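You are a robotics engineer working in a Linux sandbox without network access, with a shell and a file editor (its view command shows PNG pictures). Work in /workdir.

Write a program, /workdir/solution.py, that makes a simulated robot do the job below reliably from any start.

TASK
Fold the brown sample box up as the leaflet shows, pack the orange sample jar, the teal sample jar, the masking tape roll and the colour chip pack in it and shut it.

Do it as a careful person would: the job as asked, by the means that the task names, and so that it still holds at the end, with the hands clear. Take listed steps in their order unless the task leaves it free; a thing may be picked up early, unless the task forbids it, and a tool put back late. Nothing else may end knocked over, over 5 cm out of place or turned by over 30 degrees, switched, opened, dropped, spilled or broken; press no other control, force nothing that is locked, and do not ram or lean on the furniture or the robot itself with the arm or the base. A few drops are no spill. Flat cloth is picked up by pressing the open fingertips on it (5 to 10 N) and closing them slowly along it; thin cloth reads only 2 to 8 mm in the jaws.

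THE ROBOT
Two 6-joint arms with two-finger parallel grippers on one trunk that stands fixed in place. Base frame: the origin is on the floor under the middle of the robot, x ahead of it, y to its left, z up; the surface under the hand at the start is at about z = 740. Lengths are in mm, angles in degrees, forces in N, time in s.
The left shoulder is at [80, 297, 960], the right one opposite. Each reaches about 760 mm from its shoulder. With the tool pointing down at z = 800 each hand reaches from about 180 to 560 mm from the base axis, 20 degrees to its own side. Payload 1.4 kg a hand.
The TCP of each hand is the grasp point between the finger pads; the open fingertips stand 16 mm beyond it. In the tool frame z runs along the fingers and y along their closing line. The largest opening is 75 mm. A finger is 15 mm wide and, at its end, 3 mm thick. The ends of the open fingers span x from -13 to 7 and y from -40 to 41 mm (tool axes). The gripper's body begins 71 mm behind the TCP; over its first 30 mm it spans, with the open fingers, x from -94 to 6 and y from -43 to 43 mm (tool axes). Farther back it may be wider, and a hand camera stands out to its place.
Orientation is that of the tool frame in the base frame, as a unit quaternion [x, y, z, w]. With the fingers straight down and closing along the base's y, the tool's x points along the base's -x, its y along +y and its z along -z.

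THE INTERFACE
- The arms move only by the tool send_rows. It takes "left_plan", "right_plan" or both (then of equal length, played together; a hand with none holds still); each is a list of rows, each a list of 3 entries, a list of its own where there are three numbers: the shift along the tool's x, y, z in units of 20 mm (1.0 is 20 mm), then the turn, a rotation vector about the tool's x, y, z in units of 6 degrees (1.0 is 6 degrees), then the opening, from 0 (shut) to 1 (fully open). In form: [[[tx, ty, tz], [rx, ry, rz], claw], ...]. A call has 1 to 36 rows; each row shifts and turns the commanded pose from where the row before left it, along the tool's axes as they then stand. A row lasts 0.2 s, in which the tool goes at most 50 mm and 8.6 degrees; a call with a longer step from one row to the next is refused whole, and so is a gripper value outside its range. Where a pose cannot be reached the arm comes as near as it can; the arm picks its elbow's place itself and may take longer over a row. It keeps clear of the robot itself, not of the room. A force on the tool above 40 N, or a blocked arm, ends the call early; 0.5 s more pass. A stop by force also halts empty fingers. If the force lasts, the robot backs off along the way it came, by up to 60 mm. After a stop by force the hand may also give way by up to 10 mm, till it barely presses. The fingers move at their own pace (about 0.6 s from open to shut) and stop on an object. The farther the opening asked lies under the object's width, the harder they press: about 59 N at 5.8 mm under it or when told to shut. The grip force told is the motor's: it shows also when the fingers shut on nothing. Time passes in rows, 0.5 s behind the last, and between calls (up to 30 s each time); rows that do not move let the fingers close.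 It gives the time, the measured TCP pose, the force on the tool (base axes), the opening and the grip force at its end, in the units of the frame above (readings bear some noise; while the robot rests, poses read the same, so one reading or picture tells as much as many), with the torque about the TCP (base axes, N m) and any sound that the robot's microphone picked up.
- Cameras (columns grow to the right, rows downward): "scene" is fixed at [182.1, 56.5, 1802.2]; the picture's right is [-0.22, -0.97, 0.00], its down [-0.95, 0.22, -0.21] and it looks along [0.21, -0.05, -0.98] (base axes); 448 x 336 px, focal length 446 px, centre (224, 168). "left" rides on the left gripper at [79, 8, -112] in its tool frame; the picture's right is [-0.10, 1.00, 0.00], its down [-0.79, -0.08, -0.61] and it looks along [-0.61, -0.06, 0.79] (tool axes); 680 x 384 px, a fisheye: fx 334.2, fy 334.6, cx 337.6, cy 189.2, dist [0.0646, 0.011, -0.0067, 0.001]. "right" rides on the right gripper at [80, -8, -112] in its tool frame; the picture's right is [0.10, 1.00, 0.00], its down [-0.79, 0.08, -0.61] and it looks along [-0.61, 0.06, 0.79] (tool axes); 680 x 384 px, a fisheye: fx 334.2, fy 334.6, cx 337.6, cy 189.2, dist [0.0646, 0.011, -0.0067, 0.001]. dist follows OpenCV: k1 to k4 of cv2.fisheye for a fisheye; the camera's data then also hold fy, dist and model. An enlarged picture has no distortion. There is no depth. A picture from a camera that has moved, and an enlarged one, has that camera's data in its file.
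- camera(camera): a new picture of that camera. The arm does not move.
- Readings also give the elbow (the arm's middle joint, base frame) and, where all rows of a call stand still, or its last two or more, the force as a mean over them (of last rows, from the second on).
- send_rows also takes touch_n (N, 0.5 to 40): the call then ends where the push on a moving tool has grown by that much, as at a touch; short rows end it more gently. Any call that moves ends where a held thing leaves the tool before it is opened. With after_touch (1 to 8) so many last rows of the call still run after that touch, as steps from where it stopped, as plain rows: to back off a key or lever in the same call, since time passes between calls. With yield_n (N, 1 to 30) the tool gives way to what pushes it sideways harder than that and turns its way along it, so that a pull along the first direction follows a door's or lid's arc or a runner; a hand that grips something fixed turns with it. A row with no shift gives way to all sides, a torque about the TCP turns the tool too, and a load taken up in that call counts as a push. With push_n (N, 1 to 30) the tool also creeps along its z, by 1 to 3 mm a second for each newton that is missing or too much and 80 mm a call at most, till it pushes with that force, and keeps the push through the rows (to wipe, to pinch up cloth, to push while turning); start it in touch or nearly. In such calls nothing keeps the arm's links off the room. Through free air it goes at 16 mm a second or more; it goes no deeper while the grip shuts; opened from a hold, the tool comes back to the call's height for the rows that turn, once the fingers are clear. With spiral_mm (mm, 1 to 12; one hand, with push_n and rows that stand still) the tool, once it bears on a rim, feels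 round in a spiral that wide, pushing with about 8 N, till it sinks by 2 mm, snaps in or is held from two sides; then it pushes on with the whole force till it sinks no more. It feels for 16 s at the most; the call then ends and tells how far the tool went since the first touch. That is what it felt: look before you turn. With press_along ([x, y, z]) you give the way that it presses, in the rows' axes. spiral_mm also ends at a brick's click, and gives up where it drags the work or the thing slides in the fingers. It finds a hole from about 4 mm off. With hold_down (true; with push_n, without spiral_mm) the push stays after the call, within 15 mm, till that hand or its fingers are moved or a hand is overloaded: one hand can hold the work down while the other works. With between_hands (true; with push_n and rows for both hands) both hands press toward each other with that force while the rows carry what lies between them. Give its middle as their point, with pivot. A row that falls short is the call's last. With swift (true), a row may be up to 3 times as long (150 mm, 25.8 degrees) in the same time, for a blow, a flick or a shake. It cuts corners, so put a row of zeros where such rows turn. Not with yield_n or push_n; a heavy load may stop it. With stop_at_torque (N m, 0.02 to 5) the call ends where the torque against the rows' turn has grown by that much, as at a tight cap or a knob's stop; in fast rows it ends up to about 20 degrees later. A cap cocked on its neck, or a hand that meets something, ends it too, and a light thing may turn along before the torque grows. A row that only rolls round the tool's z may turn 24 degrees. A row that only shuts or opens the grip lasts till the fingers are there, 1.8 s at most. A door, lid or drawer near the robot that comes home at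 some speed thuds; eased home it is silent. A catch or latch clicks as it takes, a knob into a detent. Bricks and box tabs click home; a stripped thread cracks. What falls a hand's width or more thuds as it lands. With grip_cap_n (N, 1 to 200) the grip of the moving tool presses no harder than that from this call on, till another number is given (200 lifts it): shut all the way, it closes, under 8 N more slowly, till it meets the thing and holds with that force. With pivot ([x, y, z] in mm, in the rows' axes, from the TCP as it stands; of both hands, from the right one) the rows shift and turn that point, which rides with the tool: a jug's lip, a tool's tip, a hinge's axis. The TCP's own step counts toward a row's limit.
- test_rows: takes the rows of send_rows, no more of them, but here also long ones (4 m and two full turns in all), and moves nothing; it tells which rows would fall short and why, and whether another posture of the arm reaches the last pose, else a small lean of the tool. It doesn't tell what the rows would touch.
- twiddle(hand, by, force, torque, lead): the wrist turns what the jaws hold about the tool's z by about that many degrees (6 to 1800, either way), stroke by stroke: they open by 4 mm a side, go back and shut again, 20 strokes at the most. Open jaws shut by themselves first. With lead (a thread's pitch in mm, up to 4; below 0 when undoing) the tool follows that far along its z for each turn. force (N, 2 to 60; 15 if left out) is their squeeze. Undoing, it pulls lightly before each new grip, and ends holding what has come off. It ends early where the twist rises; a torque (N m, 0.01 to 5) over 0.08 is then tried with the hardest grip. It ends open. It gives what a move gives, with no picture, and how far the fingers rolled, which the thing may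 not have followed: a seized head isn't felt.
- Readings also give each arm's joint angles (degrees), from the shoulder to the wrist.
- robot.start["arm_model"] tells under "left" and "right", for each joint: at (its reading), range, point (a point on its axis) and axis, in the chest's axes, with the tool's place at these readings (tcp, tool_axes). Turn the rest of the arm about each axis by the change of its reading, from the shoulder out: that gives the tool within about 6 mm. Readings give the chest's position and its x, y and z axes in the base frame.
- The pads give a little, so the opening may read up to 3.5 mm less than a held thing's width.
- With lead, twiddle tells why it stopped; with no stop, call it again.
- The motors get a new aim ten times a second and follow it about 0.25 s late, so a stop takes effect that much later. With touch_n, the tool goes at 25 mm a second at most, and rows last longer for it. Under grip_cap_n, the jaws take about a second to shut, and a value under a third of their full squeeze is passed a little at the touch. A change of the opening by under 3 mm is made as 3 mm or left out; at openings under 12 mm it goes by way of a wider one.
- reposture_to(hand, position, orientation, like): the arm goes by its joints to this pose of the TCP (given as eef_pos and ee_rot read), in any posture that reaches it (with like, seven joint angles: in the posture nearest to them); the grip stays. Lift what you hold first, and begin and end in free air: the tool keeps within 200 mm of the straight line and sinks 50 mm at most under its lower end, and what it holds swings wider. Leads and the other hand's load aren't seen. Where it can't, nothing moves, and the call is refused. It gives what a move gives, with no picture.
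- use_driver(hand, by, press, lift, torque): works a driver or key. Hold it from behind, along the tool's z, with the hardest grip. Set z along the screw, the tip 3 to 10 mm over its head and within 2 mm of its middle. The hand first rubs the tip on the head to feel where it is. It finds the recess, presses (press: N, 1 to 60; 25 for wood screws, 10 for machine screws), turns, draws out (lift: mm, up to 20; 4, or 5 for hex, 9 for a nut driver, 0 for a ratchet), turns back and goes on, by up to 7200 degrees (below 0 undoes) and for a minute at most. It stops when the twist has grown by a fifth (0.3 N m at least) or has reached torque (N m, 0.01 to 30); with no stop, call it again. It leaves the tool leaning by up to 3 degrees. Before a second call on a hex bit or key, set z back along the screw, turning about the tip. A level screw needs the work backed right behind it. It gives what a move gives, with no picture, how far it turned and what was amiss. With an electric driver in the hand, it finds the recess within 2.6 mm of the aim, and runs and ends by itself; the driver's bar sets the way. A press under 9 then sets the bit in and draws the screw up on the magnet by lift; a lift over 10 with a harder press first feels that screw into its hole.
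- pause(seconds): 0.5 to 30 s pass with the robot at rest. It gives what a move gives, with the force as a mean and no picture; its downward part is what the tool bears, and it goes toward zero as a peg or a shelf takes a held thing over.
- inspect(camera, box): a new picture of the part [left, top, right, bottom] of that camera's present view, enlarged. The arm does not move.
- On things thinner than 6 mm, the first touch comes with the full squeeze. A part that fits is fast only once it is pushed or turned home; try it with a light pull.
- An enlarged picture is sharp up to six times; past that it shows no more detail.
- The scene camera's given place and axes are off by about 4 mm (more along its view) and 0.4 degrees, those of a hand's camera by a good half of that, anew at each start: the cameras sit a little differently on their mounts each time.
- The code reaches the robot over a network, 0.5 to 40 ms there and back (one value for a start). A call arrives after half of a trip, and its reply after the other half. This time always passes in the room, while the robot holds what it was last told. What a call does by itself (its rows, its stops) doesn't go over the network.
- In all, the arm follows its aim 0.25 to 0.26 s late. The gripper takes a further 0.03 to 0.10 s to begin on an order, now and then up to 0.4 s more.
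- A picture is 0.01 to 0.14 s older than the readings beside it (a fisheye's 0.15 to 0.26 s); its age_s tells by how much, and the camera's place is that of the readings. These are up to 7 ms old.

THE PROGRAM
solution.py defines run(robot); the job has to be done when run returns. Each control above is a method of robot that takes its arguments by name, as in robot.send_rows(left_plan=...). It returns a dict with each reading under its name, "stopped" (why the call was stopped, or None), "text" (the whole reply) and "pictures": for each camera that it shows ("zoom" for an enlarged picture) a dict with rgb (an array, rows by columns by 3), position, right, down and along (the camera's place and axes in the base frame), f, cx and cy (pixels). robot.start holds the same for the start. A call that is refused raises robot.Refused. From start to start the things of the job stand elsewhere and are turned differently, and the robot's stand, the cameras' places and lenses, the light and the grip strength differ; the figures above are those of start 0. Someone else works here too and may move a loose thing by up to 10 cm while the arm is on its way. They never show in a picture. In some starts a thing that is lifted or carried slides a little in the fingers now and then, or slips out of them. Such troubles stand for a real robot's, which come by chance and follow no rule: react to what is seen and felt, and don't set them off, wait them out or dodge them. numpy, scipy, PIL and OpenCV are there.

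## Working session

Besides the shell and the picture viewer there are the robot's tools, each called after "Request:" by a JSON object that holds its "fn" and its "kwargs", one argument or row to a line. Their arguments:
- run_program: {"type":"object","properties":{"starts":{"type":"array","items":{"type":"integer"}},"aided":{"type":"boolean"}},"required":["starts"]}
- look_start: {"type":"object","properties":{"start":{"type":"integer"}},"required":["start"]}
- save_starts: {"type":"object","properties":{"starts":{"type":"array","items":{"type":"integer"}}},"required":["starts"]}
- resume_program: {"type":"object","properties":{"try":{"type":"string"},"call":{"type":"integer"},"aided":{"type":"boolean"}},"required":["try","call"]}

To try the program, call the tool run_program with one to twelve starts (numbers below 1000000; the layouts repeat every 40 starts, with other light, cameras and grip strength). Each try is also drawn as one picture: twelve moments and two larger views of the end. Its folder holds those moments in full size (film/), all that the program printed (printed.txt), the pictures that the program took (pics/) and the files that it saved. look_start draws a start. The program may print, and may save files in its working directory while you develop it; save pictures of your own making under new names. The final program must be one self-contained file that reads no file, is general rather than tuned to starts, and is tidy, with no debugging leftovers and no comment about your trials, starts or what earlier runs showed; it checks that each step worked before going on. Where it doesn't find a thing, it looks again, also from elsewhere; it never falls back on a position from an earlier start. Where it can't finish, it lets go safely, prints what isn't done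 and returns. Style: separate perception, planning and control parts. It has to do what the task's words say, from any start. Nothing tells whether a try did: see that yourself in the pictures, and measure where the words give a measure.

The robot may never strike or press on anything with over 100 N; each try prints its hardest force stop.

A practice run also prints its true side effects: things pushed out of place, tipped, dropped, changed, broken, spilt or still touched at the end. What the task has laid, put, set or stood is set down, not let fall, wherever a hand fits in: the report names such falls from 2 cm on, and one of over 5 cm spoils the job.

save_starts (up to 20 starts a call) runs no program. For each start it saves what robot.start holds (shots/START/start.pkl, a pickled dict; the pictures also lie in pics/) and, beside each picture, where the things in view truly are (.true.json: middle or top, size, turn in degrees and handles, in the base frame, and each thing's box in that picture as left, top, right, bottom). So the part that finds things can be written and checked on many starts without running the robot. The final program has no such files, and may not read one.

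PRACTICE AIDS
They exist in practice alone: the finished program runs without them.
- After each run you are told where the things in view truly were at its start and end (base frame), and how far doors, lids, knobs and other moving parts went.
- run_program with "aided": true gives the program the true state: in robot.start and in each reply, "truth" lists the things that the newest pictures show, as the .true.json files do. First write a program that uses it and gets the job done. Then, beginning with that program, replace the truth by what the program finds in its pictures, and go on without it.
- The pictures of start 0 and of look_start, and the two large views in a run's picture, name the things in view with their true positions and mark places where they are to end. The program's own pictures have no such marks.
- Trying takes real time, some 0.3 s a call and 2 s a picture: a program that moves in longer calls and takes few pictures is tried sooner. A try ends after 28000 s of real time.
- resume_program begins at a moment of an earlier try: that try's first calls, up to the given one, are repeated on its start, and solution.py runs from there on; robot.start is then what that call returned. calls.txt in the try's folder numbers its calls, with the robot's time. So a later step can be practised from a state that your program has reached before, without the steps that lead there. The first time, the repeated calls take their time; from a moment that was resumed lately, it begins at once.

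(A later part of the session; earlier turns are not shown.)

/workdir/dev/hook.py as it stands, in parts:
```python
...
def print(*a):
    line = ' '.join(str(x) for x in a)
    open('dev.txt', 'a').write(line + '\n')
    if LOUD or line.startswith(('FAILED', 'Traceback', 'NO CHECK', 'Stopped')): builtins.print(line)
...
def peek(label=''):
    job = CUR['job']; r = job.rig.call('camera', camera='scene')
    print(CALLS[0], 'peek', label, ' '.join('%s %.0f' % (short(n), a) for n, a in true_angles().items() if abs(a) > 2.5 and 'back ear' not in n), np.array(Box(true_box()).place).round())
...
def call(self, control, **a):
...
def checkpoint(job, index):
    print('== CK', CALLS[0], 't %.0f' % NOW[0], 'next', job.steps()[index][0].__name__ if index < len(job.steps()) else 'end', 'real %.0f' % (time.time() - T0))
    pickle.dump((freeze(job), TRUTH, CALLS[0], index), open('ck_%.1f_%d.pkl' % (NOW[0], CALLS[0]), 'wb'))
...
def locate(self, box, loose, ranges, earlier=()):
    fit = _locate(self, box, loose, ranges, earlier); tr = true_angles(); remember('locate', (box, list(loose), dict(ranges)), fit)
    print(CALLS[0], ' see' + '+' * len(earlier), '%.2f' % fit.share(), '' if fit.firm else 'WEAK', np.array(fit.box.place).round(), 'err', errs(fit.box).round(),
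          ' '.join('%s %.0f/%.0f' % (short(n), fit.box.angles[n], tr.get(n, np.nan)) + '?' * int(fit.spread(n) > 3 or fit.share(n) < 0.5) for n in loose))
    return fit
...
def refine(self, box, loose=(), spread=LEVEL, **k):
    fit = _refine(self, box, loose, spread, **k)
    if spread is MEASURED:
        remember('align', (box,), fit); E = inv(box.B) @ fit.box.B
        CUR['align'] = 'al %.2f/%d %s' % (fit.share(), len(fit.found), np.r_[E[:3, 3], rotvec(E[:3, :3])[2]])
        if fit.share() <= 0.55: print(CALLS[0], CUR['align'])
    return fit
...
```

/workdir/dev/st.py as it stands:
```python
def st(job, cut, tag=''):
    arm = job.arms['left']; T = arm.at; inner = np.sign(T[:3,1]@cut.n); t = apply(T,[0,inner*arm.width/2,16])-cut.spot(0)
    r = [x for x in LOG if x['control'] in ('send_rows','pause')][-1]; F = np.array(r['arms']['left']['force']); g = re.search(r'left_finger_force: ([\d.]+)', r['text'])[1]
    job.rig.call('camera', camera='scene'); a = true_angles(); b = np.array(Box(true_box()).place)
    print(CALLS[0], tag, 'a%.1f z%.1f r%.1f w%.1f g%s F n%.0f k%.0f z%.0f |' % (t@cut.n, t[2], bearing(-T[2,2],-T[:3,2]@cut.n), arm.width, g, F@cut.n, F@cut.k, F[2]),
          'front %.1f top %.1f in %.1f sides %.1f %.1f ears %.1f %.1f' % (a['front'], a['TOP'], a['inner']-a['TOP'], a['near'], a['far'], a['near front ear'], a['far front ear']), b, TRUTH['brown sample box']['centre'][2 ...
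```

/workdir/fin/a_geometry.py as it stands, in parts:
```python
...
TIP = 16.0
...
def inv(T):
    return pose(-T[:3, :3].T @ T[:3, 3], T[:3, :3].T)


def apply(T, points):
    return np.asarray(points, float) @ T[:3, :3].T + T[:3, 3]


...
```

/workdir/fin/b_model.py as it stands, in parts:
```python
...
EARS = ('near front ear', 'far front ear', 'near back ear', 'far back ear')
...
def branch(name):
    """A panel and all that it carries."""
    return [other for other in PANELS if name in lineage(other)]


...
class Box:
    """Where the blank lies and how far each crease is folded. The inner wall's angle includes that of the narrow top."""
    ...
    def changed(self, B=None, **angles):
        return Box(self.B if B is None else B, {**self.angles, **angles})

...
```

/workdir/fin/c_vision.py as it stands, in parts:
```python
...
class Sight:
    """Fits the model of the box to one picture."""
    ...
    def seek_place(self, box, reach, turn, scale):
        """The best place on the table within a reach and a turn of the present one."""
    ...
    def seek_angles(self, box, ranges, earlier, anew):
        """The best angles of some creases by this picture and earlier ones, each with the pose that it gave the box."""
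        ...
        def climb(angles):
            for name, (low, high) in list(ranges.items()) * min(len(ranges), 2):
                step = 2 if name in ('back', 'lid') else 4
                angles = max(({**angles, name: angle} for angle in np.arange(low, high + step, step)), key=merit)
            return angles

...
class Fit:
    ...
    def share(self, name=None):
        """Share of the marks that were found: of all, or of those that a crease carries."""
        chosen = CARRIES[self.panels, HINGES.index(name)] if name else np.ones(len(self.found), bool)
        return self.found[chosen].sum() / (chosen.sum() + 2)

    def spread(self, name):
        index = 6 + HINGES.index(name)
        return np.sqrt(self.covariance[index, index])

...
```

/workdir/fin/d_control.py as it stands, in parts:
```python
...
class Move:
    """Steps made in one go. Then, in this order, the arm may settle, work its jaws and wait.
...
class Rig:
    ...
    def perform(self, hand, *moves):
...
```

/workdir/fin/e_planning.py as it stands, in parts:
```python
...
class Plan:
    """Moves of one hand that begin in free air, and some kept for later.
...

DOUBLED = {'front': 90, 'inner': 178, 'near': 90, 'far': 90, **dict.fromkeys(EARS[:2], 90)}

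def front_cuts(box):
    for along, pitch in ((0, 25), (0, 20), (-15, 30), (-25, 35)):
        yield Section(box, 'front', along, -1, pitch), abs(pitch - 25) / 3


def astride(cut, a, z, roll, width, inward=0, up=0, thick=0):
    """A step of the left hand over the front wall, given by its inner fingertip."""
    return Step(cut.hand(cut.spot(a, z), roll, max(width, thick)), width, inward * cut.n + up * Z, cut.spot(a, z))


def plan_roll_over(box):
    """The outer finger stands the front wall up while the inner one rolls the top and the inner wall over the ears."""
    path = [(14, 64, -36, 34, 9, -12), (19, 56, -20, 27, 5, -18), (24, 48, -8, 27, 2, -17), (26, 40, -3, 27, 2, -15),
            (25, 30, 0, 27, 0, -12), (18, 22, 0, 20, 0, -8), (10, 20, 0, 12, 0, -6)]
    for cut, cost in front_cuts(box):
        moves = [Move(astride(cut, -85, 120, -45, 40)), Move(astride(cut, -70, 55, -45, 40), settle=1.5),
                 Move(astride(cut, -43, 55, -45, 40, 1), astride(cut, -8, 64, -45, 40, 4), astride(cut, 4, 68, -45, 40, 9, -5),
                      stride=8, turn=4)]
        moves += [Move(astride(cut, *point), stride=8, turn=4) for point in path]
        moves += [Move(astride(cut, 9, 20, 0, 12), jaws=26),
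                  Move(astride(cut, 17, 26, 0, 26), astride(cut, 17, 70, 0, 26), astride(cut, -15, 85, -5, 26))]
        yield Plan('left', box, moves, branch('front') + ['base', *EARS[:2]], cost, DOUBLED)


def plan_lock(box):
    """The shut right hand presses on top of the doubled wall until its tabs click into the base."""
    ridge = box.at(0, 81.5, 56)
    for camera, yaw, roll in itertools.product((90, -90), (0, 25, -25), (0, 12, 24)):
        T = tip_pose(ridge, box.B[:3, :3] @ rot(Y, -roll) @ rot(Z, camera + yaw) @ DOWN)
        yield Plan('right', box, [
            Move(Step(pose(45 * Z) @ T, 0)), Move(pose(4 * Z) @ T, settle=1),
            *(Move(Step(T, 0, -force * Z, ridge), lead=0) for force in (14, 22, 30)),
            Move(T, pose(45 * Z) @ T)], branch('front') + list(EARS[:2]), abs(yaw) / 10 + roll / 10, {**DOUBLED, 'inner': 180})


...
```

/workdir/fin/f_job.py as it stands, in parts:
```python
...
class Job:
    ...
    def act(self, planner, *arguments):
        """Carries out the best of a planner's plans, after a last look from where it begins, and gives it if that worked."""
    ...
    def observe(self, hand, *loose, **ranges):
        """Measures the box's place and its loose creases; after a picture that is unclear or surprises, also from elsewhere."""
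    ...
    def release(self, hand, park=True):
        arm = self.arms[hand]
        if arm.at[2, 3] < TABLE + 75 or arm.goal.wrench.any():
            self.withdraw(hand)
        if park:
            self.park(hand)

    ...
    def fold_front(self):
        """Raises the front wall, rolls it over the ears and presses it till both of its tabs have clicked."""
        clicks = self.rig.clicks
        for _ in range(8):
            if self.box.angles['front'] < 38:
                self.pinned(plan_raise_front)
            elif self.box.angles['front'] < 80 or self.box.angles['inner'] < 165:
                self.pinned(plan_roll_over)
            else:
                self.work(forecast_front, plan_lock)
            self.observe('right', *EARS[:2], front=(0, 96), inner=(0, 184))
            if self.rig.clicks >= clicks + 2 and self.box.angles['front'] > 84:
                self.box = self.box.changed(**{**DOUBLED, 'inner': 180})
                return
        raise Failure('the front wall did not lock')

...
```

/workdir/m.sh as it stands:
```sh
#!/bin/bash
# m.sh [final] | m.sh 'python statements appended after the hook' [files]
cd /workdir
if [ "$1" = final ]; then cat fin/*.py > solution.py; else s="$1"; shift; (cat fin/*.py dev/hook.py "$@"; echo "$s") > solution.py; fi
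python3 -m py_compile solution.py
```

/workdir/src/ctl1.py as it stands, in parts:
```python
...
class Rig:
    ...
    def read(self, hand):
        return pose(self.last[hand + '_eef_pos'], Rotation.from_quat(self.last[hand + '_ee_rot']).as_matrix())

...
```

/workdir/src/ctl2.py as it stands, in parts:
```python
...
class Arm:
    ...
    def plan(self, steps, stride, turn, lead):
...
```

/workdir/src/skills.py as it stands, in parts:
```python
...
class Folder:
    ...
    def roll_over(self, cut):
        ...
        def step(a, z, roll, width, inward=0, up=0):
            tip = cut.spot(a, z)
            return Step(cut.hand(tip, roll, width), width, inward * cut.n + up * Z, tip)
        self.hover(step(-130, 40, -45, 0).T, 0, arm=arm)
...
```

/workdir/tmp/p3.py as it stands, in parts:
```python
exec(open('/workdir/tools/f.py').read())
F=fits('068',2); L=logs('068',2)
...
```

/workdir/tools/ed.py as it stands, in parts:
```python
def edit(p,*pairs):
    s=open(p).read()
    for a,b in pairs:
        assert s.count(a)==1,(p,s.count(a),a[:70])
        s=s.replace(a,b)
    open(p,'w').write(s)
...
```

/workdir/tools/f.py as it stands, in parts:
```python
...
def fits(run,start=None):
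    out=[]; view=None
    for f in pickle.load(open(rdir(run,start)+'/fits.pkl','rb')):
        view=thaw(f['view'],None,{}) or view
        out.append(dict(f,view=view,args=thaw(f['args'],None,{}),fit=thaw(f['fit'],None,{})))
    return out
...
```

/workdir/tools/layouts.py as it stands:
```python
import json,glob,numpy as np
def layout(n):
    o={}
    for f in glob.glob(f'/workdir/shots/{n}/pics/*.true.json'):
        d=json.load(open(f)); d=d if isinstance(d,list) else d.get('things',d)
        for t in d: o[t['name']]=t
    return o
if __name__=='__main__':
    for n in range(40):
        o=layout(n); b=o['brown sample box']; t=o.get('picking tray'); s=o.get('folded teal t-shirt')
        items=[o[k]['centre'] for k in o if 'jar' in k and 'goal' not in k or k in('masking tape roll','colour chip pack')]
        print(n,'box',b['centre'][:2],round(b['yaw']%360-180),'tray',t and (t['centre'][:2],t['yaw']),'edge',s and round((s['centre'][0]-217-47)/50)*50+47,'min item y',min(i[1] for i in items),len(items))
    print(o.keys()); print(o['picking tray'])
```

Request:
{"fn": "resume_program", "kwargs": {
  "try": "070_start2",
  "call": 378,
  "aided": true
}}

```text
start 2: the program ran to its end; ended at 829 s after 42 calls; force stops 0; side effects: sample box is still touched; picture: runs/073_start2/film.png
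truly, at the start (base frame, mm): brown sample box middle [454.0, -108.0, 741.0], turned 174.0 degrees; orange sample jar middle [427.0, 251.0, 759.0], turned -94.0 degrees; brown sample box inside top [453.0, -110.0, 743.0], turned 174.0 degrees; teal sample jar middle [422.0, 175.0, 759.0], turned -94.0 degrees; masking tape roll middle [517.0, 242.0, 753.0], turned 176.0 degrees; colour chip pack middle [512.0, 167.0, 753.0], turned -94.0 degrees; brown sample box right side middle [336.0, -95.0, 741.0], turned to 0.0 degrees (shut 90.0, open 0.0); brown sample box right front ear middle [348.0, 16.0, 741.0], turned to -0.0 degrees (shut 90.0, open 0.0); brown sample box right back ear middle [324.0, -207.0, 741.0], turned to 0.0 degrees (shut 90.0, open 0.0); picking tray middle [473.0, 209.0, 747.0], turned -94.0 degrees; brown sample box front wall middle [466.0, 5.0, 741.0], turned to -0.0 degrees (shut 90.0, open 0.0); brown sample box wall top middle [469.0, 34.0, 741.0], turned to -0.0 degrees (shut 90.0, open 0.0); brown sample box inner wall middle [472.0, 64.0, 741.0], turned to -0.0 degrees (shut 90.0, open 0.0); brown sample box back wall middle [442.0, -221.0, 741.0], turned to -0.0 degrees (shut 90.0, open 0.0); brown sample box right lid wing middle [323.0, -320.0, 741.0], turned to 0.0 degrees (shut 90.0, open 0.0); folded teal t-shirt middle [514.0, 478.0, 792.0], turned -90.0 degrees
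truly, at the end (base frame, mm): brown sample box middle [415.0, -167.0, 741.0], turned -162.0 degrees; orange sample jar middle [427.0, 251.0, 759.0], turned -94.0 degrees; brown sample box inside top [416.0, -169.0, 743.0], turned -162.0 degrees; teal sample jar middle [422.0, 175.0, 759.0], turned -94.0 degrees; masking tape roll middle [517.0, 242.0, 753.0], turned 176.0 degrees; colour chip pack middle [512.0, 167.0, 753.0], turned -94.0 degrees; brown sample box wall top middle [389.0, -88.0, 795.0], turned to 76.6 degrees (shut 90.0, open 0.0); brown sample box right back ear middle [382.0, -267.0, 769.0], turned to 87.0 degrees (shut 90.0, open 0.0); brown sample box inner wall middle [391.0, -92.0, 770.0], turned to 102.4 degrees (shut 90.0, open 0.0); brown sample box front wall middle [388.0, -85.0, 768.0], turned to 89.6 degrees (shut 90.0, open 0.0); brown sample box back wall middle [451.0, -275.0, 741.0], turned to 0.0 degrees (shut 90.0, open 0.0); brown sample box right front ear middle [330.0, -108.0, 769.0], turned to 89.6 degrees (shut 90.0, open 0.0); brown sample box right side middle [328.0, -196.0, 768.0], turned to 88.6 degrees (shut 90.0, open 0.0); brown sample box left side middle [503.0, -139.0, 768.0], turned to 88.6 degrees (shut 90.0, open 0.0); brown sample box lid middle [484.0, -378.0, 741.0], turned to -0.0 degrees (shut 90.0, open 0.0); brown sample box right lid wing middle [383.0, -414.0, 742.0], turned to 0.4 degrees (shut 90.0, open 0.0)
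truly, parts that move: brown sample box right side turns from 90 (shut) to 0 (open) degrees: 0 at the start, 0 to 89.2 on the way, 88.6 at the end; brown sample box right front ear turns from 90 (shut) to 0 (open) degrees: -0 at the start, -0 to 93.9 on the way, 89.6 at the end; brown sample box right back ear turns from 90 (shut) to 0 (open) degrees: 0 at the start, 0 to 87 on the way, 87 at the end; brown sample box front wall turns from 90 (shut) to 0 (open) degrees: -0 at the start, -0 to 90.7 on the way, 89.6 at the end; brown sample box wall top turns from 90 (shut) to 0 (open) degrees: -0 at the start, -0 to 91.2 on the way, 76.6 at the end; brown sample box inner wall turns from 90 (shut) to 0 (open) degrees: -0 at the start, -0 to 109.2 on the way, 102.4 at the end; brown sample box back wall turns from 90 (shut) to 0 (open) degrees: -0 at the start, -0 to -0 on the way, 0 at the end; brown sample box right lid wing turns from 90 (shut) to 0 (open) degrees: 0 at the start, 0 to 0.4 on the way, 0.4 at the end
```

```bash
cd /workdir; cat runs/073_start2/dev.txt
```

```text
380 3 a21.0 z59.8 r-38.0 w34.2 g0.5 F n-7 k-0 z7 | front 90.7 top 46.0 in 38.3 sides 84.6 86.8 ears 93.9 96.4 [ 416. -167.   18.] 741.0
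   !! 381 stopped in row 3 (left hand): the held thing left the tool
384 4 a19.5 z44.9 r-28.2 w23.5 g5.1 F n-4 k0 z9 | front 90.4 top 60.9 in 69.2 sides 86.4 87.7 ears 93.2 91.1 [ 416. -167.   18.] 741.0
386 5 a18.7 z25.9 r-25.9 w23.5 g5.0 F n-3 k-0 z10 | front 88.4 top 82.9 in 73.5 sides 88.6 88.6 ears 89.5 89.5 [ 416. -167.   18.] 741.0
388 6 a19.2 z20.9 r-26.2 w24.4 g9.2 F n-1 k1 z15 | front 88.5 top 86.3 in 72.6 sides 88.8 88.8 ears 89.5 89.5 [ 416. -167.   18.] 741.0
390 7 a18.5 z15.8 r-25.6 w23.8 g45.1 F n-1 k0 z21 | front 88.6 top 89.1 in 71.7 sides 89.0 89.0 ears 89.5 89.5 [ 416. -167.   18.] 741.0
392 8 a14.8 z10.6 r-24.7 w23.8 g44.2 F n1 k2 z26 | front 88.6 top 89.6 in 71.4 sides 89.0 89.0 ears 89.5 89.5 [ 416. -167.   18.] 741.0
395 wait a14.8 z10.6 r-24.8 w23.8 g44.9 F n1 k2 z27 | front 88.7 top 89.9 in 70.9 sides 89.1 89.1 ears 89.5 89.5 [ 415. -167.   18.] 741.0
397 9 a21.9 z10.6 r-20.5 w25.2 g2.1 F n-4 k-1 z2 | front 88.9 top 90.9 in 71.3 sides 89.2 89.2 ears 89.5 89.5 [ 415. -167.   18.] 741.0
399 10 a22.7 z6.7 r-0.5 w25.2 g2.3 F n-7 k-1 z-1 | front 88.9 top 91.2 in 70.8 sides 89.2 89.2 ears 89.5 89.5 [ 415. -167.   18.] 741.0
== CK 400 t 816 next fold_front real 37
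402 11 a14.7 z8.4 r-0.1 w16.8 g9.5 F n8 k2 z-0 | front 89.2 top 74.7 in 96.0 sides 88.3 88.4 ears 89.5 89.5 [ 415. -167.   18.] 741.0
   !! 403 stopped in row 1 (left hand): the held thing left the tool
407 12 a7.0 z8.7 r0.4 w9.2 g7.3 F n4 k-0 z-3 | front 89.9 top 71.0 in 109.1 sides 88.4 88.4 ears 89.6 89.6 [ 415. -167.   18.] 741.0
409 push8 a7.2 z6.7 r0.4 w9.2 g6.9 F n3 k1 z4 | front 89.9 top 71.0 in 109.1 sides 88.4 88.4 ears 89.6 89.6 [ 415. -167.   18.] 741.0
411 push14 a6.7 z4.8 r0.5 w9.5 g9.2 F n2 k0 z10 | front 89.9 top 74.3 in 105.9 sides 88.5 88.5 ears 89.6 89.6 [ 415. -167.   18.] 741.0
413 push20 a5.5 z-1.3 r0.6 w9.2 g8.3 F n3 k1 z15 | front 89.9 top 76.5 in 103.8 sides 88.6 88.6 ears 89.6 89.6 [ 415. -167.   18.] 741.0
415 unload a7.0 z3.3 r0.3 w9.2 g8.4 F n-2 k-1 z-3 | front 89.9 top 76.6 in 103.7 sides 88.6 88.6 ears 89.6 89.6 [ 415. -167.   18.] 741.0
417 open a13.9 z5.2 r0.6 w26.3 g0.1 F n7 k2 z-1 | front 89.6 top 76.6 in 102.4 sides 88.7 88.7 ears 89.6 89.6 [ 415. -167.   18.] 741.0
419 up a16.0 z67.0 r0.6 w26.3 g0.1 F n1 k0 z-2 | front 89.6 top 76.6 in 102.4 sides 88.6 88.7 ears 89.6 89.6 [ 415. -167.   18.] 741.0
== CK 420 t 829 next fold_front real 62
```

```bash
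cd /workdir; cat > dev/x.py <<'EOF'
def EXTRA(job):
    job.__dict__.pop('carry_out', None)
    job.box = job.box.changed(**DOUBLED)
    job.release('left'); job.release('right', park=False)
    job.observe('right', *EARS[:2], front=(0, 96), inner=(0, 184))
    job.rig.call('pause', seconds=0.5); checkpoint(job, 3)
    def co(plan):
        for m in plan.moves:
            job.rig.perform('right', m); print('   tip', apply(inv(plan.box.B) @ job.arms['right'].at, TIP * Z), LOG[-1]['arms']['right']['force']); peek()
        return plan
    job.carry_out = co
    job.act(plan_lock)
    job.observe('right', *EARS[:2], front=(0, 96), inner=(0, 184))
EOF
./m.sh "STOP='none'" dev/st.py dev/x.py
```

```text
(no output)
```

Request:
{"fn": "resume_program", "kwargs": {
  "try": "073_start2",
  "call": 420,
  "aided": true
}}

```text
start 2: the program ran to its end; ended at 893 s after 41 calls; force stops 0; side effects: none; picture: runs/074_start2/film.png
truly, at the start (base frame, mm): brown sample box middle [454.0, -108.0, 741.0], turned 174.0 degrees; orange sample jar middle [427.0, 251.0, 759.0], turned -94.0 degrees; brown sample box inside top [453.0, -110.0, 743.0], turned 174.0 degrees; teal sample jar middle [422.0, 175.0, 759.0], turned -94.0 degrees; masking tape roll middle [517.0, 242.0, 753.0], turned 176.0 degrees; colour chip pack middle [512.0, 167.0, 753.0], turned -94.0 degrees; brown sample box right side middle [336.0, -95.0, 741.0], turned to 0.0 degrees (shut 90.0, open 0.0); brown sample box right front ear middle [348.0, 16.0, 741.0], turned to -0.0 degrees (shut 90.0, open 0.0); brown sample box right back ear middle [324.0, -207.0, 741.0], turned to 0.0 degrees (shut 90.0, open 0.0); picking tray middle [473.0, 209.0, 747.0], turned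 -94.0 degrees; brown sample box front wall middle [466.0, 5.0, 741.0], turned to -0.0 degrees (shut 90.0, open 0.0); brown sample box wall top middle [469.0, 34.0, 741.0], turned to -0.0 degrees (shut 90.0, open 0.0); brown sample box inner wall middle [472.0, 64.0, 741.0], turned to -0.0 degrees (shut 90.0, open 0.0); brown sample box back wall middle [442.0, -221.0, 741.0], turned to -0.0 degrees (shut 90.0, open 0.0); brown sample box right lid wing middle [323.0, -320.0, 741.0], turned to 0.0 degrees (shut 90.0, open 0.0); folded teal t-shirt middle [514.0, 478.0, 792.0], turned -90.0 degrees
truly, at the end (base frame, mm): brown sample box middle [416.0, -170.0, 742.0], turned -162.0 degrees; orange sample jar middle [427.0, 251.0, 759.0], turned -94.0 degrees; brown sample box inside top [416.0, -172.0, 743.0], turned -162.0 degrees; teal sample jar middle [422.0, 175.0, 759.0], turned -94.0 degrees; masking tape roll middle [517.0, 242.0, 753.0], turned 176.0 degrees; colour chip pack middle [512.0, 167.0, 753.0], turned -94.0 degrees; brown sample box right back ear middle [383.0, -270.0, 768.0], turned to 86.9 degrees (shut 90.0, open 0.0); brown sample box right side middle [329.0, -199.0, 768.0], turned to 89.2 degrees (shut 90.0, open 0.0); brown sample box back wall middle [451.0, -278.0, 742.0], turned to -0.0 degrees (shut 90.0, open 0.0); brown sample box left back ear middle [502.0, -232.0, 768.0], turned to 86.5 degrees (shut 90.0, open 0.0); brown sample box right front ear middle [330.0, -110.0, 768.0], turned to 89.6 degrees (shut 90.0, open 0.0); brown sample box right lid wing middle [383.0, -417.0, 742.0], turned to 0.4 degrees (shut 90.0, open 0.0); brown sample box wall top middle [390.0, -91.0, 795.0], turned to 89.9 degrees (shut 90.0, open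 0.0); brown sample box inner wall middle [391.0, -95.0, 768.0], turned to 89.3 degrees (shut 90.0, open 0.0); brown sample box lid middle [485.0, -381.0, 741.0], turned to 0.0 degrees (shut 90.0, open 0.0); brown sample box front wall middle [389.0, -88.0, 768.0], turned to 89.5 degrees (shut 90.0, open 0.0)
truly, parts that move: brown sample box right side turns from 90 (shut) to 0 (open) degrees: 0 at the start, 0 to 89.2 on the way, 89.2 at the end; brown sample box right front ear turns from 90 (shut) to 0 (open) degrees: -0 at the start, -0 to 93.9 on the way, 89.6 at the end; brown sample box right back ear turns from 90 (shut) to 0 (open) degrees: 0 at the start, 0 to 87 on the way, 86.9 at the end; brown sample box front wall turns from 90 (shut) to 0 (open) degrees: -0 at the start, -0 to 90.7 on the way, 89.5 at the end; brown sample box wall top turns from 90 (shut) to 0 (open) degrees: -0 at the start, -0 to 91.2 on the way, 89.9 at the end; brown sample box inner wall turns from 90 (shut) to 0 (open) degrees: -0 at the start, -0 to 109.2 on the way, 89.3 at the end; brown sample box back wall turns from 90 (shut) to 0 (open) degrees: -0 at the start, -0 to -0 on the way, -0 at the end; brown sample box right lid wing turns from 90 (shut) to 0 (open) degrees: 0 at the start, 0 to 0.4 on the way, 0.4 at the end
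```

```bash
cd /workdir; cat runs/074_start2/dev.txt
```

```text
429  see 0.98  [ 413. -173.   18.] err [-3. -3.  0.] front 89/90 inner 185/179? nfe 90/90? ffe 90/90?
432  see+ 0.96  [ 414. -171.   18.] err [-2. -1.  0.] front 90/90 inner 187/179? nfe 90/90? ffe 90/90?
435  see++ 0.96  [ 415. -175.   18.] err [-1. -5. -0.] front 88/90 inner 184/179? nfe 90/90? ffe 90/90?
== CK 436 t 860 next fold_front real 107
   tip [-0.8 80.3 97.7] [-1.1, -2.7, -0.4]
441 peek  near 89 nfe 90 front 90 inner 179 far 89 ffe 90 TOP 77 [ 416. -170.   18.]
   tip [ 0.9 81.5 60.5] [0.8, 0.9, 1.7]
444 peek  near 89 nfe 90 front 90 inner 179 far 89 ffe 90 TOP 77 [ 416. -170.   18.]
   !! 445 heard: click, click
   tip [-3.8 83.1 53.6] [0.1, -0.2, 11.1]
446 peek  near 89 nfe 90 front 90 inner 179 far 89 ffe 90 TOP 81 [ 416. -170.   18.]
   tip [-4.4 83.6 52.4] [1.3, 0.5, 18.8]
448 peek  near 89 nfe 90 front 90 inner 179 far 89 ffe 90 TOP 82 [ 416. -170.   18.]
   tip [-7.1 82.6 49.3] [0.9, -1.1, 26.8]
450 peek  near 89 nfe 90 front 90 inner 179 far 89 ffe 90 TOP 90 [ 416. -170.   18.]
   tip [  3.5  82.9 101.4] [0.2, 0.0, -1.9]
452 peek  near 89 nfe 90 front 90 inner 179 far 89 ffe 90 TOP 90 [ 416. -170.   18.]
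436-452 lock room 31 cost 0 al 0.86/130 [-1.2  1.7  1.4  0.1] 
455  see 0.99  [ 414. -175.   18.] err [-2. -5. -0.] front 88/90 inner 189/179 nfe 90/90? ffe 90/90?
458  see+ 0.96  [ 415. -171.   18.] err [-1. -1.  0.] front 89/90 inner 178/179? nfe 90/90? ffe 90/90?
461  see++ 0.98  [ 415. -176.   18.] err [-1. -6. -0.] front 88/90 inner 165/179 nfe 90/90? ffe 90/90?
```

```bash
cd /workdir; sed -n 1,330p fin/c_vision.py
```

```text
# ---------------------------------------------------------------- perception

def ramp(x, low, high):
    return np.clip((x - low) / (high - low), 0, 1)


def blur(image, sigma):
    return cv2.GaussianBlur(image.astype(np.float32), (0, 0), sigma)


def sample(image, pixels):
    """Values at pixel positions; zero outside the picture."""
    return ndimage.map_coordinates(image, [pixels[..., 1], pixels[..., 0]], order=1)


class View:
    """A picture with its camera. `free` marks the pixels that no hand hides, `brown` is the card's colour in this camera."""

    def __init__(self, picture, brown=None):
        self.rgb = picture['rgb']
        self.T = pose(picture['position'], Rotation.from_matrix(
            np.column_stack([picture['right'], picture['down'], picture['along']])).as_matrix())
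        self.f = np.array([picture['f'], picture.get('fy', picture['f'])])
        self.c = np.array([picture['cx'], picture['cy']]) - 0.5
        self.dist = picture.get('dist') if picture.get('model') == 'fisheye' else None
        self.free = np.pad(np.ones(np.array(self.rgb.shape[:2]) - 6, np.float32), 3)
        self.brown = brown

    @property
    def eye(self):
        return self.T[:3, 3]

    def project(self, points):
        p = apply(inv(self.T), points)
        if self.dist is None:
            return p[..., :2] / np.maximum(p[..., 2:], 1e-3) * self.f + self.c
        r = np.maximum(np.hypot(p[..., 0], p[..., 1]), 1e-9)
        t = np.minimum(np.arctan2(r, p[..., 2]), 1.6)
        return p[..., :2] * (t * self.stretch(t) / r)[..., None] * self.f + self.c

    def stretch(self, t):
        k, t2 = self.dist, t * t
        return 1 + t2 * (k[0] + t2 * (k[1] + t2 * (k[2] + t2 * k[3])))

    def rays(self, pixels):
        m = (np.asarray(pixels, float) - self.c) / self.f
        if self.dist is None:
            d = np.concatenate([m, np.ones_like(m[..., :1])], -1)
        else:
            t = r = np.maximum(np.hypot(m[..., 0], m[..., 1]), 1e-9)
            for _ in range(8):
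                t = r / self.stretch(t)
            d = np.concatenate([m * (np.sin(t) / r)[..., None], np.cos(t)[..., None]], -1)
        return unit(d) @ self.T[:3, :3].T

    def on_plane(self, pixels, z):
        d = self.rays(pixels)
        return self.eye + d * ((z - self.eye[2]) / d[..., 2:])

    def hide_hand(self, T, width):
        """Marks the fingers and the body of a hand as hidden."""
        profile = [(0, -6), (20, -23), (40, -40), (54, -58), (64, -78), (72, -98), (82, -98)]
        parts = [list(itertools.product((-96, 8), np.linspace(-50, 50, 5), (-64, -100)))]
        for side in (1, -1):
            parts.append([(x, side * (width / 2 + y), TIP - s) for s, back in profile
                          for x in (8, back) for y in (0, 3 + 0.33 * s)])
        mask = np.zeros(self.free.shape, np.uint8)
        for part in parts:
            cv2.fillConvexPoly(mask, cv2.convexHull(self.project(apply(T, part)).astype(np.int32)), 1)
        self.free[cv2.dilate(mask, np.ones((15, 15))) > 0] = 0

    def hide(self, points, radius):
        """Marks balls round some points as hidden."""
        for pixel, far in zip(self.project(points), np.linalg.norm(points - self.eye, axis=1)):
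            if abs(pixel).max() < 2000:
                cv2.circle(self.free, pixel.astype(int).tolist(), int(self.f[0] * radius / far), 0, -1)

    def chroma(self):
        """Logarithms of red over green, of green over blue and of the brightness."""
        level = np.log(blur(self.rgb, 0.6) + 4)
        return level[..., 0] - level[..., 1], level[..., 1] - level[..., 2], level.mean(-1)

    def card_colour(self, blank=None):
        """The usual colour of the brown pixels; given the flat blank, of those that show it."""
        red, yellow, light = self.chroma()
        brown = (red > 0.1) & (red < 0.42) & (yellow > 0.12) & (yellow < 0.55) & (light > 4.2)
        if blank:
            rows, columns = np.indices(brown.shape)
            u, v, _ = np.moveaxis(apply(inv(blank.B), self.on_plane(np.dstack([columns, rows]), TABLE)), -1, 0)
            brown &= (abs(u) < 80) & (v > -330) & (v < 180)
        return (np.median(red[brown]), np.median(yellow[brown])) if brown.sum() > 200 else (0.2, 0.3)


def outline_samples(spacing=5.0):
    """Points along all panels' outlines: panel, place, direction, outward normal, and whether flutes show."""
    rows = []
    for index, (_, _, _, outline) in enumerate(PANELS.values()):
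        corners = np.c_[outline, np.zeros(len(outline))]
        for a, b in zip(corners, np.roll(corners, -1, 0)):
            count, along = int(np.linalg.norm(b - a) / spacing), unit(b - a)
            outward = np.cross(along, Z)
            for s in (np.arange(count) + 0.5) / max(count, 1):
                point = a + s * (b - a)
                joined = any(cv2.pointPolygonTest(np.float32(other[3]), (point + 0.7 * outward)[:2].tolist(), False) > 0
                             for other in PANELS.values())
                rows.append((index, point, along, outward, abs(along[1]) > 0.6 and not joined))
    return [np.array(column) for column in zip(*rows)]


SAMPLES = outline_samples()
CARRIES = np.array([[hinge in lineage(name) for hinge in HINGES] for name in PANELS])


def first_hit(poses, eye, points):
    """Where each ray from the eye meets the card, as a share of the way to its point (inf: nowhere), and its normal there."""
    shares = []
    for name, (normals, offsets) in PLANES.items():
        P = poses[name]
        turned = normals @ P[:3, :3].T
        rate = turned @ (points - eye).T
        share = (offsets - turned @ (eye - P[:3, 3]))[:, None] / np.where(abs(rate) < 1e-9, 1e-9, rate)
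        enter, leave = np.where(rate < 0, share, 0).max(0), np.where(rate >= 0, share, np.inf).min(0)
        shares.append(np.where(enter < leave, enter, np.inf))
    return np.min(shares, 0), np.array([poses[name][:3, 2] for name in PLANES])[np.argmin(shares, 0)]


OUTLINE, SHADE, FLUTES = range(3)


class Marks:
    """What a picture should show of a box: its outline, edges before card of another shade, and dark flutes."""

    def __init__(self, view, box, every=1):
        poses = box.poses()
        panel, point, along, outward, fluted = (column[::every] for column in SAMPLES)
        P = np.array(list(poses.values()))[panel]
        turn = lambda vectors: np.einsum('nij,nj->ni', P[:, :3, :3], vectors)
        point, along, outward, up = turn(point) + P[:, :3, 3], turn(along), turn(outward), P[:, :3, 2]
        sight, distance = unit(view.eye - point), np.linalg.norm(view.eye - point, axis=1)
        facing, above = (sight * outward).sum(1), (sight * up).sum(1)
        face = np.where(facing > 0, -np.sign(above), np.sign(above))[:, None] * up
        rim, away = point + CARD / 2 * face, outward + face
        seen = np.flatnonzero(sample(view.free, view.project(point)) > 0.9)
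        probes = np.r_[(rim + 0.4 * away)[seen], (rim + 3 * away)[seen], (point + 0.4 * outward)[seen]]
        share, behind = first_hit(poses, view.eye, probes)
        beside, beyond, edge = (share.reshape(3, -1) - 1) * distance[seen]
        unlike = abs((behind[len(seen):2 * len(seen)] * up[seen]).sum(1)) < 0.8
        flutes = (fluted & (facing * CARD * view.f[0] / distance > 3))[seen] & (edge > 0)
        kinds = [np.isinf(beside) & np.isinf(beyond),
                 np.isfinite(beside + beyond) & (beside > 6) & (beyond > 6) & unlike & ~flutes, flutes]
        self.kind, index = np.nonzero(kinds)
        index = seen[index]
        self.panel, self.point = panel[index], np.where(self.kind[:, None] == FLUTES, point[index], rim[index])
        self.pixel = view.project(self.point)
        across = unit(view.project(self.point + along[index]) - self.pixel) @ [[0, 1], [-1, 0]]
        outside = view.project(self.point + 0.4 * away[index]) - self.pixel
        self.normal = across * np.sign((across * outside).sum(1))[:, None]
        self.view, self.poses = view, poses

    def jacobian(self):
        """Pixels that each mark moves across itself for each mm and degree of the box's numbers."""
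        pull = np.stack([((self.view.project(self.point + 0.1 * axis) - self.pixel) * self.normal).sum(1) * 10
                         for axis in (X, Y, Z)], 1)
        moment, B = np.cross(self.point, pull), self.poses['base']
        swing = lambda point, axis: (moment @ axis - pull @ np.cross(axis, point)) * np.pi / 180
        columns = list((pull @ B[:3, :3]).T) + [swing(B[:3, 3], axis) for axis in B[:3, :3].T]
        for name, carried in zip(HINGES, CARRIES[self.panel].T):
            _, point, axis, _ = PANELS[name]
            columns.append(carried * swing(apply(self.poses[name], [*point, 0]), self.poses[name][:3, :3] @ axis))
        return np.array(columns).T


ADRIFT, LEVEL, MEASURED = [20, 20, 20, 8, 8, 8], [20, 20, 1.2, 0.3, 0.3, 8], [2.5, 2.5, 1.5, 0.3, 0.3, 0.7]


def foreknowledge(loose, spread=LEVEL):
    """What is known of the box's pose and creases before a picture, as an information matrix."""
    return np.diag(np.array(spread + [12 if name in loose else 1 for name in HINGES], float) ** -2)


class Sight:
    """Fits the model of the box to one picture."""

    def __init__(self, view):
        self.view = view
        red, yellow, light = view.chroma()
        usual = view.brown or view.card_colour()
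        red, yellow = red - usual[0], yellow - usual[1]
        self.card = (ramp(red, -0.2, -0.04) * ramp(yellow - 1.5 * np.maximum(red, 0), 0.55, 0.3)).astype(np.float32)
        filled = cv2.morphologyEx(light, cv2.MORPH_CLOSE, np.ones((7, 7)))
        self.holes = ramp(filled - light, 0.12, 0.6) * ramp(blur(self.card, 0.8), 0.3, 0.6)
        self.light, self.blurred = light, {}

    def response(self, marks, pixels, scale):
        """How well pixels (marks by alternatives) show their marks, from 0 to 1."""
        if scale not in self.blurred:
            sigma = max(scale, 1.2)
            self.blurred[scale] = (blur(self.card, 0.6 * scale), blur(self.light, 0.6 * scale),
                                   blur(self.holes, sigma) * (1.5 + 1.2 * sigma))
        card, light, holes = self.blurred[scale]
        step = 1.3 * scale * marks.normal[:, None]
        inner, outer, response = pixels - step, pixels + step, np.zeros(pixels.shape[:2])
        outline, shade, flutes = (marks.kind == kind for kind in (OUTLINE, SHADE, FLUTES))
        inside, outside = sample(card, inner), sample(card, outer)
        contrast = abs(sample(light, inner) - sample(light, outer))
        response[outline] = (inside - outside + 0.7 * inside * ramp(outside, 0.3, 0.6) * contrast / (contrast + 0.25))[outline]
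        response[shade] = (contrast / (contrast + 0.12) * ramp((inside + outside) / 2, 0.5, 0.8))[shade]
        response[flutes] = np.tanh(sample(holes, pixels[flutes]))
        return response

    def merit(self, marks, pixels, scale):
        shown = sample(self.view.free, pixels) > 0.9
        return ((self.response(marks, pixels, scale) - 0.3) * shown).sum(0)

    def seek_place(self, box, reach, turn, scale):
        """The best place on the table within a reach and a turn of the present one."""
        marks = Marks(self.view, box, every=2)
        spacing = scale * np.linalg.norm(self.view.eye - box.at(0, 0)) / self.view.f[0]
        steps = lambda limit, step: np.linspace(-limit, limit, 2 * int(limit / step + 1) + 1)
        shifts = np.array(list(itertools.product(steps(reach, spacing), steps(reach, spacing), [0])))
        middle, found = marks.point.mean(0) if len(marks.point) else box.at(0, 0), []
        for angle in steps(turn, 0.35 * spacing):
            D = about(middle, Z, angle)
            merit = self.merit(marks, self.view.project(apply(D, marks.point)[:, None] + shifts), scale)
            merit -= 0.5 * (np.linalg.norm(shifts, axis=1) / reach + abs(angle) / turn)
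            found.append((merit.max(), angle, pose(shifts[merit.argmax()]) @ D))
        return box.changed(max(found, key=lambda entry: entry[:2])[2] @ box.B)

    def seek_angles(self, box, ranges, earlier, anew):
        """The best angles of some creases by this picture and earlier ones, each with the pose that it gave the box."""
        def merit(angles):
            marks = [(sight, Marks(sight.view, box.changed(B, **angles), every=2)) for sight, B in [(self, box.B), *earlier]]
            return (sum(sight.merit(each, each.pixel[:, None], 3)[0] for sight, each in marks)
                    - 0.01 * sum(abs(angle - box.angles[name]) for name, angle in angles.items()))

        def climb(angles):
            for name, (low, high) in list(ranges.items()) * min(len(ranges), 2):
                step = 2 if name in ('back', 'lid') else 4
                angles = max(({**angles, name: angle} for angle in np.arange(low, high + step, step)), key=merit)
            return angles

        starts = [[box.angles[name] for name in ranges]]
        if anew and len(ranges) > 1:
            starts += itertools.product(*(np.linspace(*span, 5)[1::2] for span in ranges.values()))
        return box.changed(**max((climb(dict(zip(ranges, start))) for start in starts), key=merit))

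    def locate(self, box, loose, ranges, earlier=()):
        """Finds the box, first near where it is expected; `ranges` gives creases that may be anywhere between two angles."""
        fits = []
        for wide, anew in ((False, False), (False, True), (True, True)):
            if (wide or not anew or len(ranges) > 1) and not any(fit.share() > 0.72 for fit in fits):
                placed = self.seek_place(self.seek_place(box, 120, 30, 12) if wide else box, 18, 6, 5)
                fits.append(self.refine(self.seek_angles(placed, ranges, earlier, anew), loose))
        return max(fits, key=lambda fit: fit.found.sum() - 0.5 * len(fit.found))

    def locate_flat(self, box, wide):
        """Finds the flat blank when the camera's height and tilt are in doubt too."""
        if wide:
            box = self.seek_place(box, 120, 20, 14)
        return self.refine(self.seek_place(box, 25, 6, 7), spread=ADRIFT, radii=(24, 16, 10, 6, 4, 3, 2))

    def refine(self, box, loose=(), spread=LEVEL, radii=(8, 5, 3, 2)):
        """Least squares on the marks."""
        prior = foreknowledge(loose, spread)
        total = np.zeros(len(prior))
        for radius in radii:
            marks = Marks(self.view, box)
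            offsets = np.arange(-radius, radius + 0.1, 0.25)
            pixels = marks.pixel[:, None] + offsets[:, None] * marks.normal[:, None]
            response = self.response(marks, pixels, 1) * (sample(self.view.free, pixels) > 0.9)
            best = (response * (1 - 0.3 * (offsets / radius) ** 2)).argmax(1)
            near = np.maximum(response - 0.7 * response[np.arange(len(best)), best, None], 0)
            near *= abs(offsets - offsets[best, None]) < 2.1
            miss = (near * offsets).sum(1) / np.maximum(near.sum(1), 1e-9)
            trust = ramp(response.max(1), 0.25, 0.6) * np.where(marks.kind == OUTLINE, 1, 0.6)
            J, change = marks.jacobian(), np.zeros(len(prior))
            for _ in range(6):
                weight = trust / (1 + ((miss - J @ change) / (0.3 + 0.2 * radius)) ** 2)
                information = J.T @ (J * weight[:, None]) + prior
                change = np.linalg.solve(information, J.T @ (weight * miss) - prior @ total)
            total += change
            box = Box(box.B @ nudge(change), {name: box.angles[name] + turn for name, turn in zip(HINGES, change[6:])})
        found = (trust > 0.2) & (abs(miss - J @ change) < 1.3)
        return Fit(box, np.linalg.inv(information), marks.panel, found)


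class Fit:
    """A box as fitted to a picture."""

    def __init__(self, box, covariance, panels, found):
        self.box, self.covariance, self.panels, self.found = box, covariance, panels, found

    def share(self, name=None):
        """Share of the marks that were found: of all, or of those that a crease carries."""
        chosen = CARRIES[self.panels, HINGES.index(name)] if name else np.ones(len(self.found), bool)
        return self.found[chosen].sum() / (chosen.sum() + 2)

    def spread(self, name):
        index = 6 + HINGES.index(name)
        return np.sqrt(self.covariance[index, index])

    @property
    def firm(self):
        deviation = np.sqrt(np.diag(self.covariance))
        return self.share() > 0.55 and deviation[:2].max() < 1.5 and deviation[5] < 0.7


GRID = 5.0
MAP_X, MAP_Y = np.arange(50, 900, GRID), np.arange(-800, 600, GRID)


def top_map(view, image, z=TABLE):
    """An image of a view laid out on a level plane, rows along x and columns along y."""
    points = np.stack(np.broadcast_arrays(MAP_X[:, None], MAP_Y, z), -1)
    return sample(image * view.free, view.project(points))


def find_blank(view):
    """The flat blank's likeliest places in a picture of the whole table, best first."""
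    card = 2 * top_map(view, Sight(view).card).astype(np.float32) - 0.7
    found = []
    for turn in range(-70, 71, 2):
        shape = np.zeros((161, 161), np.uint8)
        for panel in PANELS.values():
            corners = np.array(panel[3]) @ rot(Z, turn)[:2, :2].T / GRID + 80
            cv2.fillConvexPoly(shape, np.round(corners[:, ::-1] * 16).astype(np.int32), 1, shift=4)
        template = 3.0 * shape - 2.0 * cv2.dilate(shape, np.ones((9, 9)))
        merit = cv2.filter2D(card, -1, template, borderType=cv2.BORDER_CONSTANT)
```

```bash
cd /workdir; cat tools/ed.py; cat > tmp/e1.py <<'EOF'
exec(open('/workdir/tools/ed.py').read())
s=open(E).read()
a=s.index('def plan_roll_over'); b=s.index('def plan_lock')
s=s[:a]+'''def plan_roll_over(box):
    """The outer finger stands the front wall up while the inner one rolls the top and the inner wall over the ears.

    Wedged on the ridge, the hand bends the narrow top fully; then it closes the wall and strokes the tabs into their slots.
    """
    for cut, cost in front_cuts(box):
        move = lambda *points, **options: Move(*(astride(cut, *point) for point in points), stride=8, turn=4, **options)
        yield Plan('left', box, [
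            Move(astride(cut, -85, 120, -45, 40)), Move(astride(cut, -70, 55, -45, 40), settle=1.5),
            move((-43, 55, -45, 40, 1), (-8, 64, -45, 40, 4), (4, 68, -45, 40, 9, -5)),
            move((14, 64, -36, 34, 9, -12)), move((18, 54, -29, 24, 5, -12)), move((20, 42, -27, 24, 4, -14)),
            *(move((21, 30, -27, 24, 4, -press), lead=0, wait=wait) for press, wait in ((18, 0), (22, 0), (26, 8))),
            move((21, 28, -20, 25, 2, -6), (22, 26, 0, 25)), move((14, 24, 0, 16)), move((8.5, 22, 0, 9.2, 0, -2), wait=1),
            *(move((8.5, 18, 0, 9.2, 0, -press), lead=0) for press in (9, 15, 21, 0)),
            move((15, 20, 0, 26), lead=0), Move(astride(cut, 17, 72, 0, 26), astride(cut, -15, 90, -5, 26))],
            branch('front') + ['base', *EARS[:2]], cost, DOUBLED)


'''+s[b:]
s=s.replace('''def astride(cut, a, z, roll, width, inward=0, up=0, thick=0):''','''def astride(cut, a, z, roll, width, inward=0, up=0):''').replace("roll, max(width, thick)), width,","roll, width), width,")
s=s.replace("for force in (14, 22, 30)),","for force in (14, 22, 29, 35)),")
s=s.replace("DOUBLED = {'front': 90, 'inner': 178,","DOUBLED = {'front': 90, 'inner': 180,").replace("abs(yaw) / 10 + roll / 10, {**DOUBLED, 'inner': 180})","abs(yaw) / 10 + roll / 10, DOUBLED)")
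open(E,'w').write(s)
edit(C,('''    def seek_angles(self, box, ranges, earlier, anew):''','''    def seek_angles(self, box, ranges, earlier):'''),
('''        def climb(angles):
            for name, (low, high) in list(ranges.items()) * min(len(ranges), 2):
                step = 2 if name in ('back', 'lid') else 4
                angles = max(({**angles, name: angle} for angle in np.arange(low, high + step, step)), key=merit)
            return angles

        starts = [[box.angles[name] for name in ranges]]
        if anew and len(ranges) > 1:
            starts += itertools.product(*(np.linspace(*span, 5)[1::2] for span in ranges.values()))
        return box.changed(**max((climb(dict(zip(ranges, start))) for start in starts), key=merit))
''','''        angles = {name: box.angles[name] for name in ranges}
        for name, (low, high) in list(ranges.items()) * min(len(ranges), 2):
            step = 2 if name in ('back', 'lid') else 4
            angles = max(({**angles, name: angle} for angle in np.arange(low, high + step, step)), key=merit)
        return box.changed(**angles)
'''),
('''        fits = []
        for wide, anew in ((False, False), (False, True), (True, True)):
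            if (wide or not anew or len(ranges) > 1) and not any(fit.share() > 0.72 for fit in fits):
                placed = self.seek_place(self.seek_place(box, 120, 30, 12) if wide else box, 18, 6, 5)
                fits.append(self.refine(self.seek_angles(placed, ranges, earlier, anew), loose))
''','''        fits, guesses = [], [box]
        if len(ranges) > 1:
            guesses += [box.changed(**dict(zip(ranges, angles)))
                        for angles in itertools.product(*(np.linspace(*span, 4)[1:3] for span in ranges.values()))]
        for wide in (False, True):
            if not any(fit.share() > 0.72 for fit in fits):
                places = [self.seek_place(self.seek_place(guess, 120, 30, 12) if wide else guess, 18, 6, 5) for guess in guesses]
                fits += [self.refine(self.seek_angles(placed, ranges, earlier), loose) for placed in places]
'''))
edit(F,("self.box.angles['front'] < 80 or self.box.angles['inner'] < 165","self.box.angles['front'] < 80 or self.box.angles['inner'] < 150"),
("self.box = self.box.changed(**{**DOUBLED, 'inner': 180})","self.box = self.box.changed(**DOUBLED)"))
EOF
python3 tmp/e1.py; cat > tmp/v1.py <<'EOF'
exec(open('/workdir/tools/f.py').read())
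for run in ('069','074'):
    k=0
    for f in fits(run,2):
        if f['kind']=='locate' and 'inner' in f['args'][2] and f['args'][0].angles['front']>80:
            k+=1
            if run=='069' and k>14: break
            box,loose,ranges=f['args']; t=time.time(); fit=Sight(f['view']).locate(box.changed(inner=180),loose,ranges)
            tr=f['truth'][1]
            print(f['n'],'%.2f'%fit.share(),fit.firm,np.array(fit.box.place)-Box(f['truth'][0]).place,' '.join('%s %.0f/%.0f(%.1f %.1f) was %.0f'%(n,fit.box.angles[n],tr[n],fit.spread(n),fit.share(n),f['fit'].box.angles[n]) for n in ranges),'%.1fs'%(time.time()-t))
EOF
python3 tmp/v1.py
```

```text
def edit(p,*pairs):
    s=open(p).read()
    for a,b in pairs:
        assert s.count(a)==1,(p,s.count(a),a[:70])
        s=s.replace(a,b)
    open(p,'w').write(s)
def between(p,a,b):
    s=open(p).read(); i=s.index(a); return s[i:s.index(b,i)]
A,B,C,D,E,F=['/workdir/fin/'+n+'.py' for n in ('a_geometry','b_model','c_vision','d_control','e_planning','f_job')]; H='/workdir/dev/hook.py'
400 0.87 True [-6.7  6.6  0.3] front 88/52(0.9 0.7) was 87 inner 87/106(1.5 0.7) was 87 1.6s
403 0.94 True [-1.1 -0.1  0.1] front 51/52(0.7 0.9) was 51 inner 104/106(1.3 0.7) was 104 1.8s
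442 0.88 True [-6.3  6.6  0. ] front 90/52(1.0 0.7) was 90 inner 85/107(1.6 0.8) was 85 1.7s
445 0.94 True [-0.7 -1.   0. ] front 51/52(0.7 0.9) was 51 inner 106/107(1.3 0.8) was 106 1.8s
482 0.85 True [-2.5 -1.9 -0. ] front 41/41(1.0 0.8) was 64 inner 87/88(1.5 0.7) was 97 1.9s
485 0.89 True [-1.9 -6.  -0.7] front 62/41(2.5 0.9) was 91 inner 80/88(2.8 0.9) was 82 1.5s
488 0.92 True [-1.5  0.1 -0.2] front 42/41(0.7 0.9) was 42 inner 87/88(1.3 0.6) was 89 1.8s
529 0.87 True [-3.5 -2.1 -0.2] front 41/41(1.0 0.8) was 64 inner 89/89(1.5 0.8) was 97 1.8s
532 0.93 True [-2.1  0.5 -0.2] front 42/41(0.7 0.9) was 42 inner 88/89(1.3 0.6) was 88 1.8s
569 0.89 True [-5.9  5.5 -0.2] front 90/52(1.0 0.7) was 90 inner 85/108(1.6 0.8) was 85 1.8s
572 0.94 True [-0.7 -1.3 -0.4] front 51/52(0.7 0.9) was 51 inner 107/108(1.3 0.8) was 107 1.8s
627 0.90 True [-2.9 -1.6 -0.2] front 42/41(1.0 0.8) was 53 inner 91/91(1.4 0.8) was 33 1.8s
630 0.93 True [-1.6  0.7 -0.3] front 42/41(0.7 0.9) was 42 inner 90/91(1.3 0.7) was 90 1.7s
665 0.91 True [-4.8  4.6 -0.3] front 60/52(0.3 0.8) was 90 inner 100/102(1.2 0.6) was 72 1.6s
429 0.98 True [-2.7 -2.8  0. ] front 89/90(0.3 1.0) was 89 inner 181/179(9.1 0.9) was 185 1.8s
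432 0.90 True [-1.3 -1.2  0.1] front 79/90(0.4 0.8) was 90 inner 188/179(1.0 1.0) was 187 1.7s
435 0.90 True [-2.1 -5.1 -0. ] front 95/90(0.4 0.8) was 88 inner 41/179(1.0 0.8) was 184 2.1s
455 0.99 True [-2.2 -5.3 -0.3] front 88/90(0.3 1.0) was 88 inner 189/179(1.1 1.0) was 189 1.7s
458 0.97 True [-1.5 -1.   0.1] front 89/90(0.4 1.0) was 89 inner 189/179(1.1 0.9) was 178 1.9s
461 0.91 True [-2.1 -5.2 -0. ] front 95/90(0.4 0.8) was 88 inner 43/179(1.0 0.8) was 165 2.2s
```

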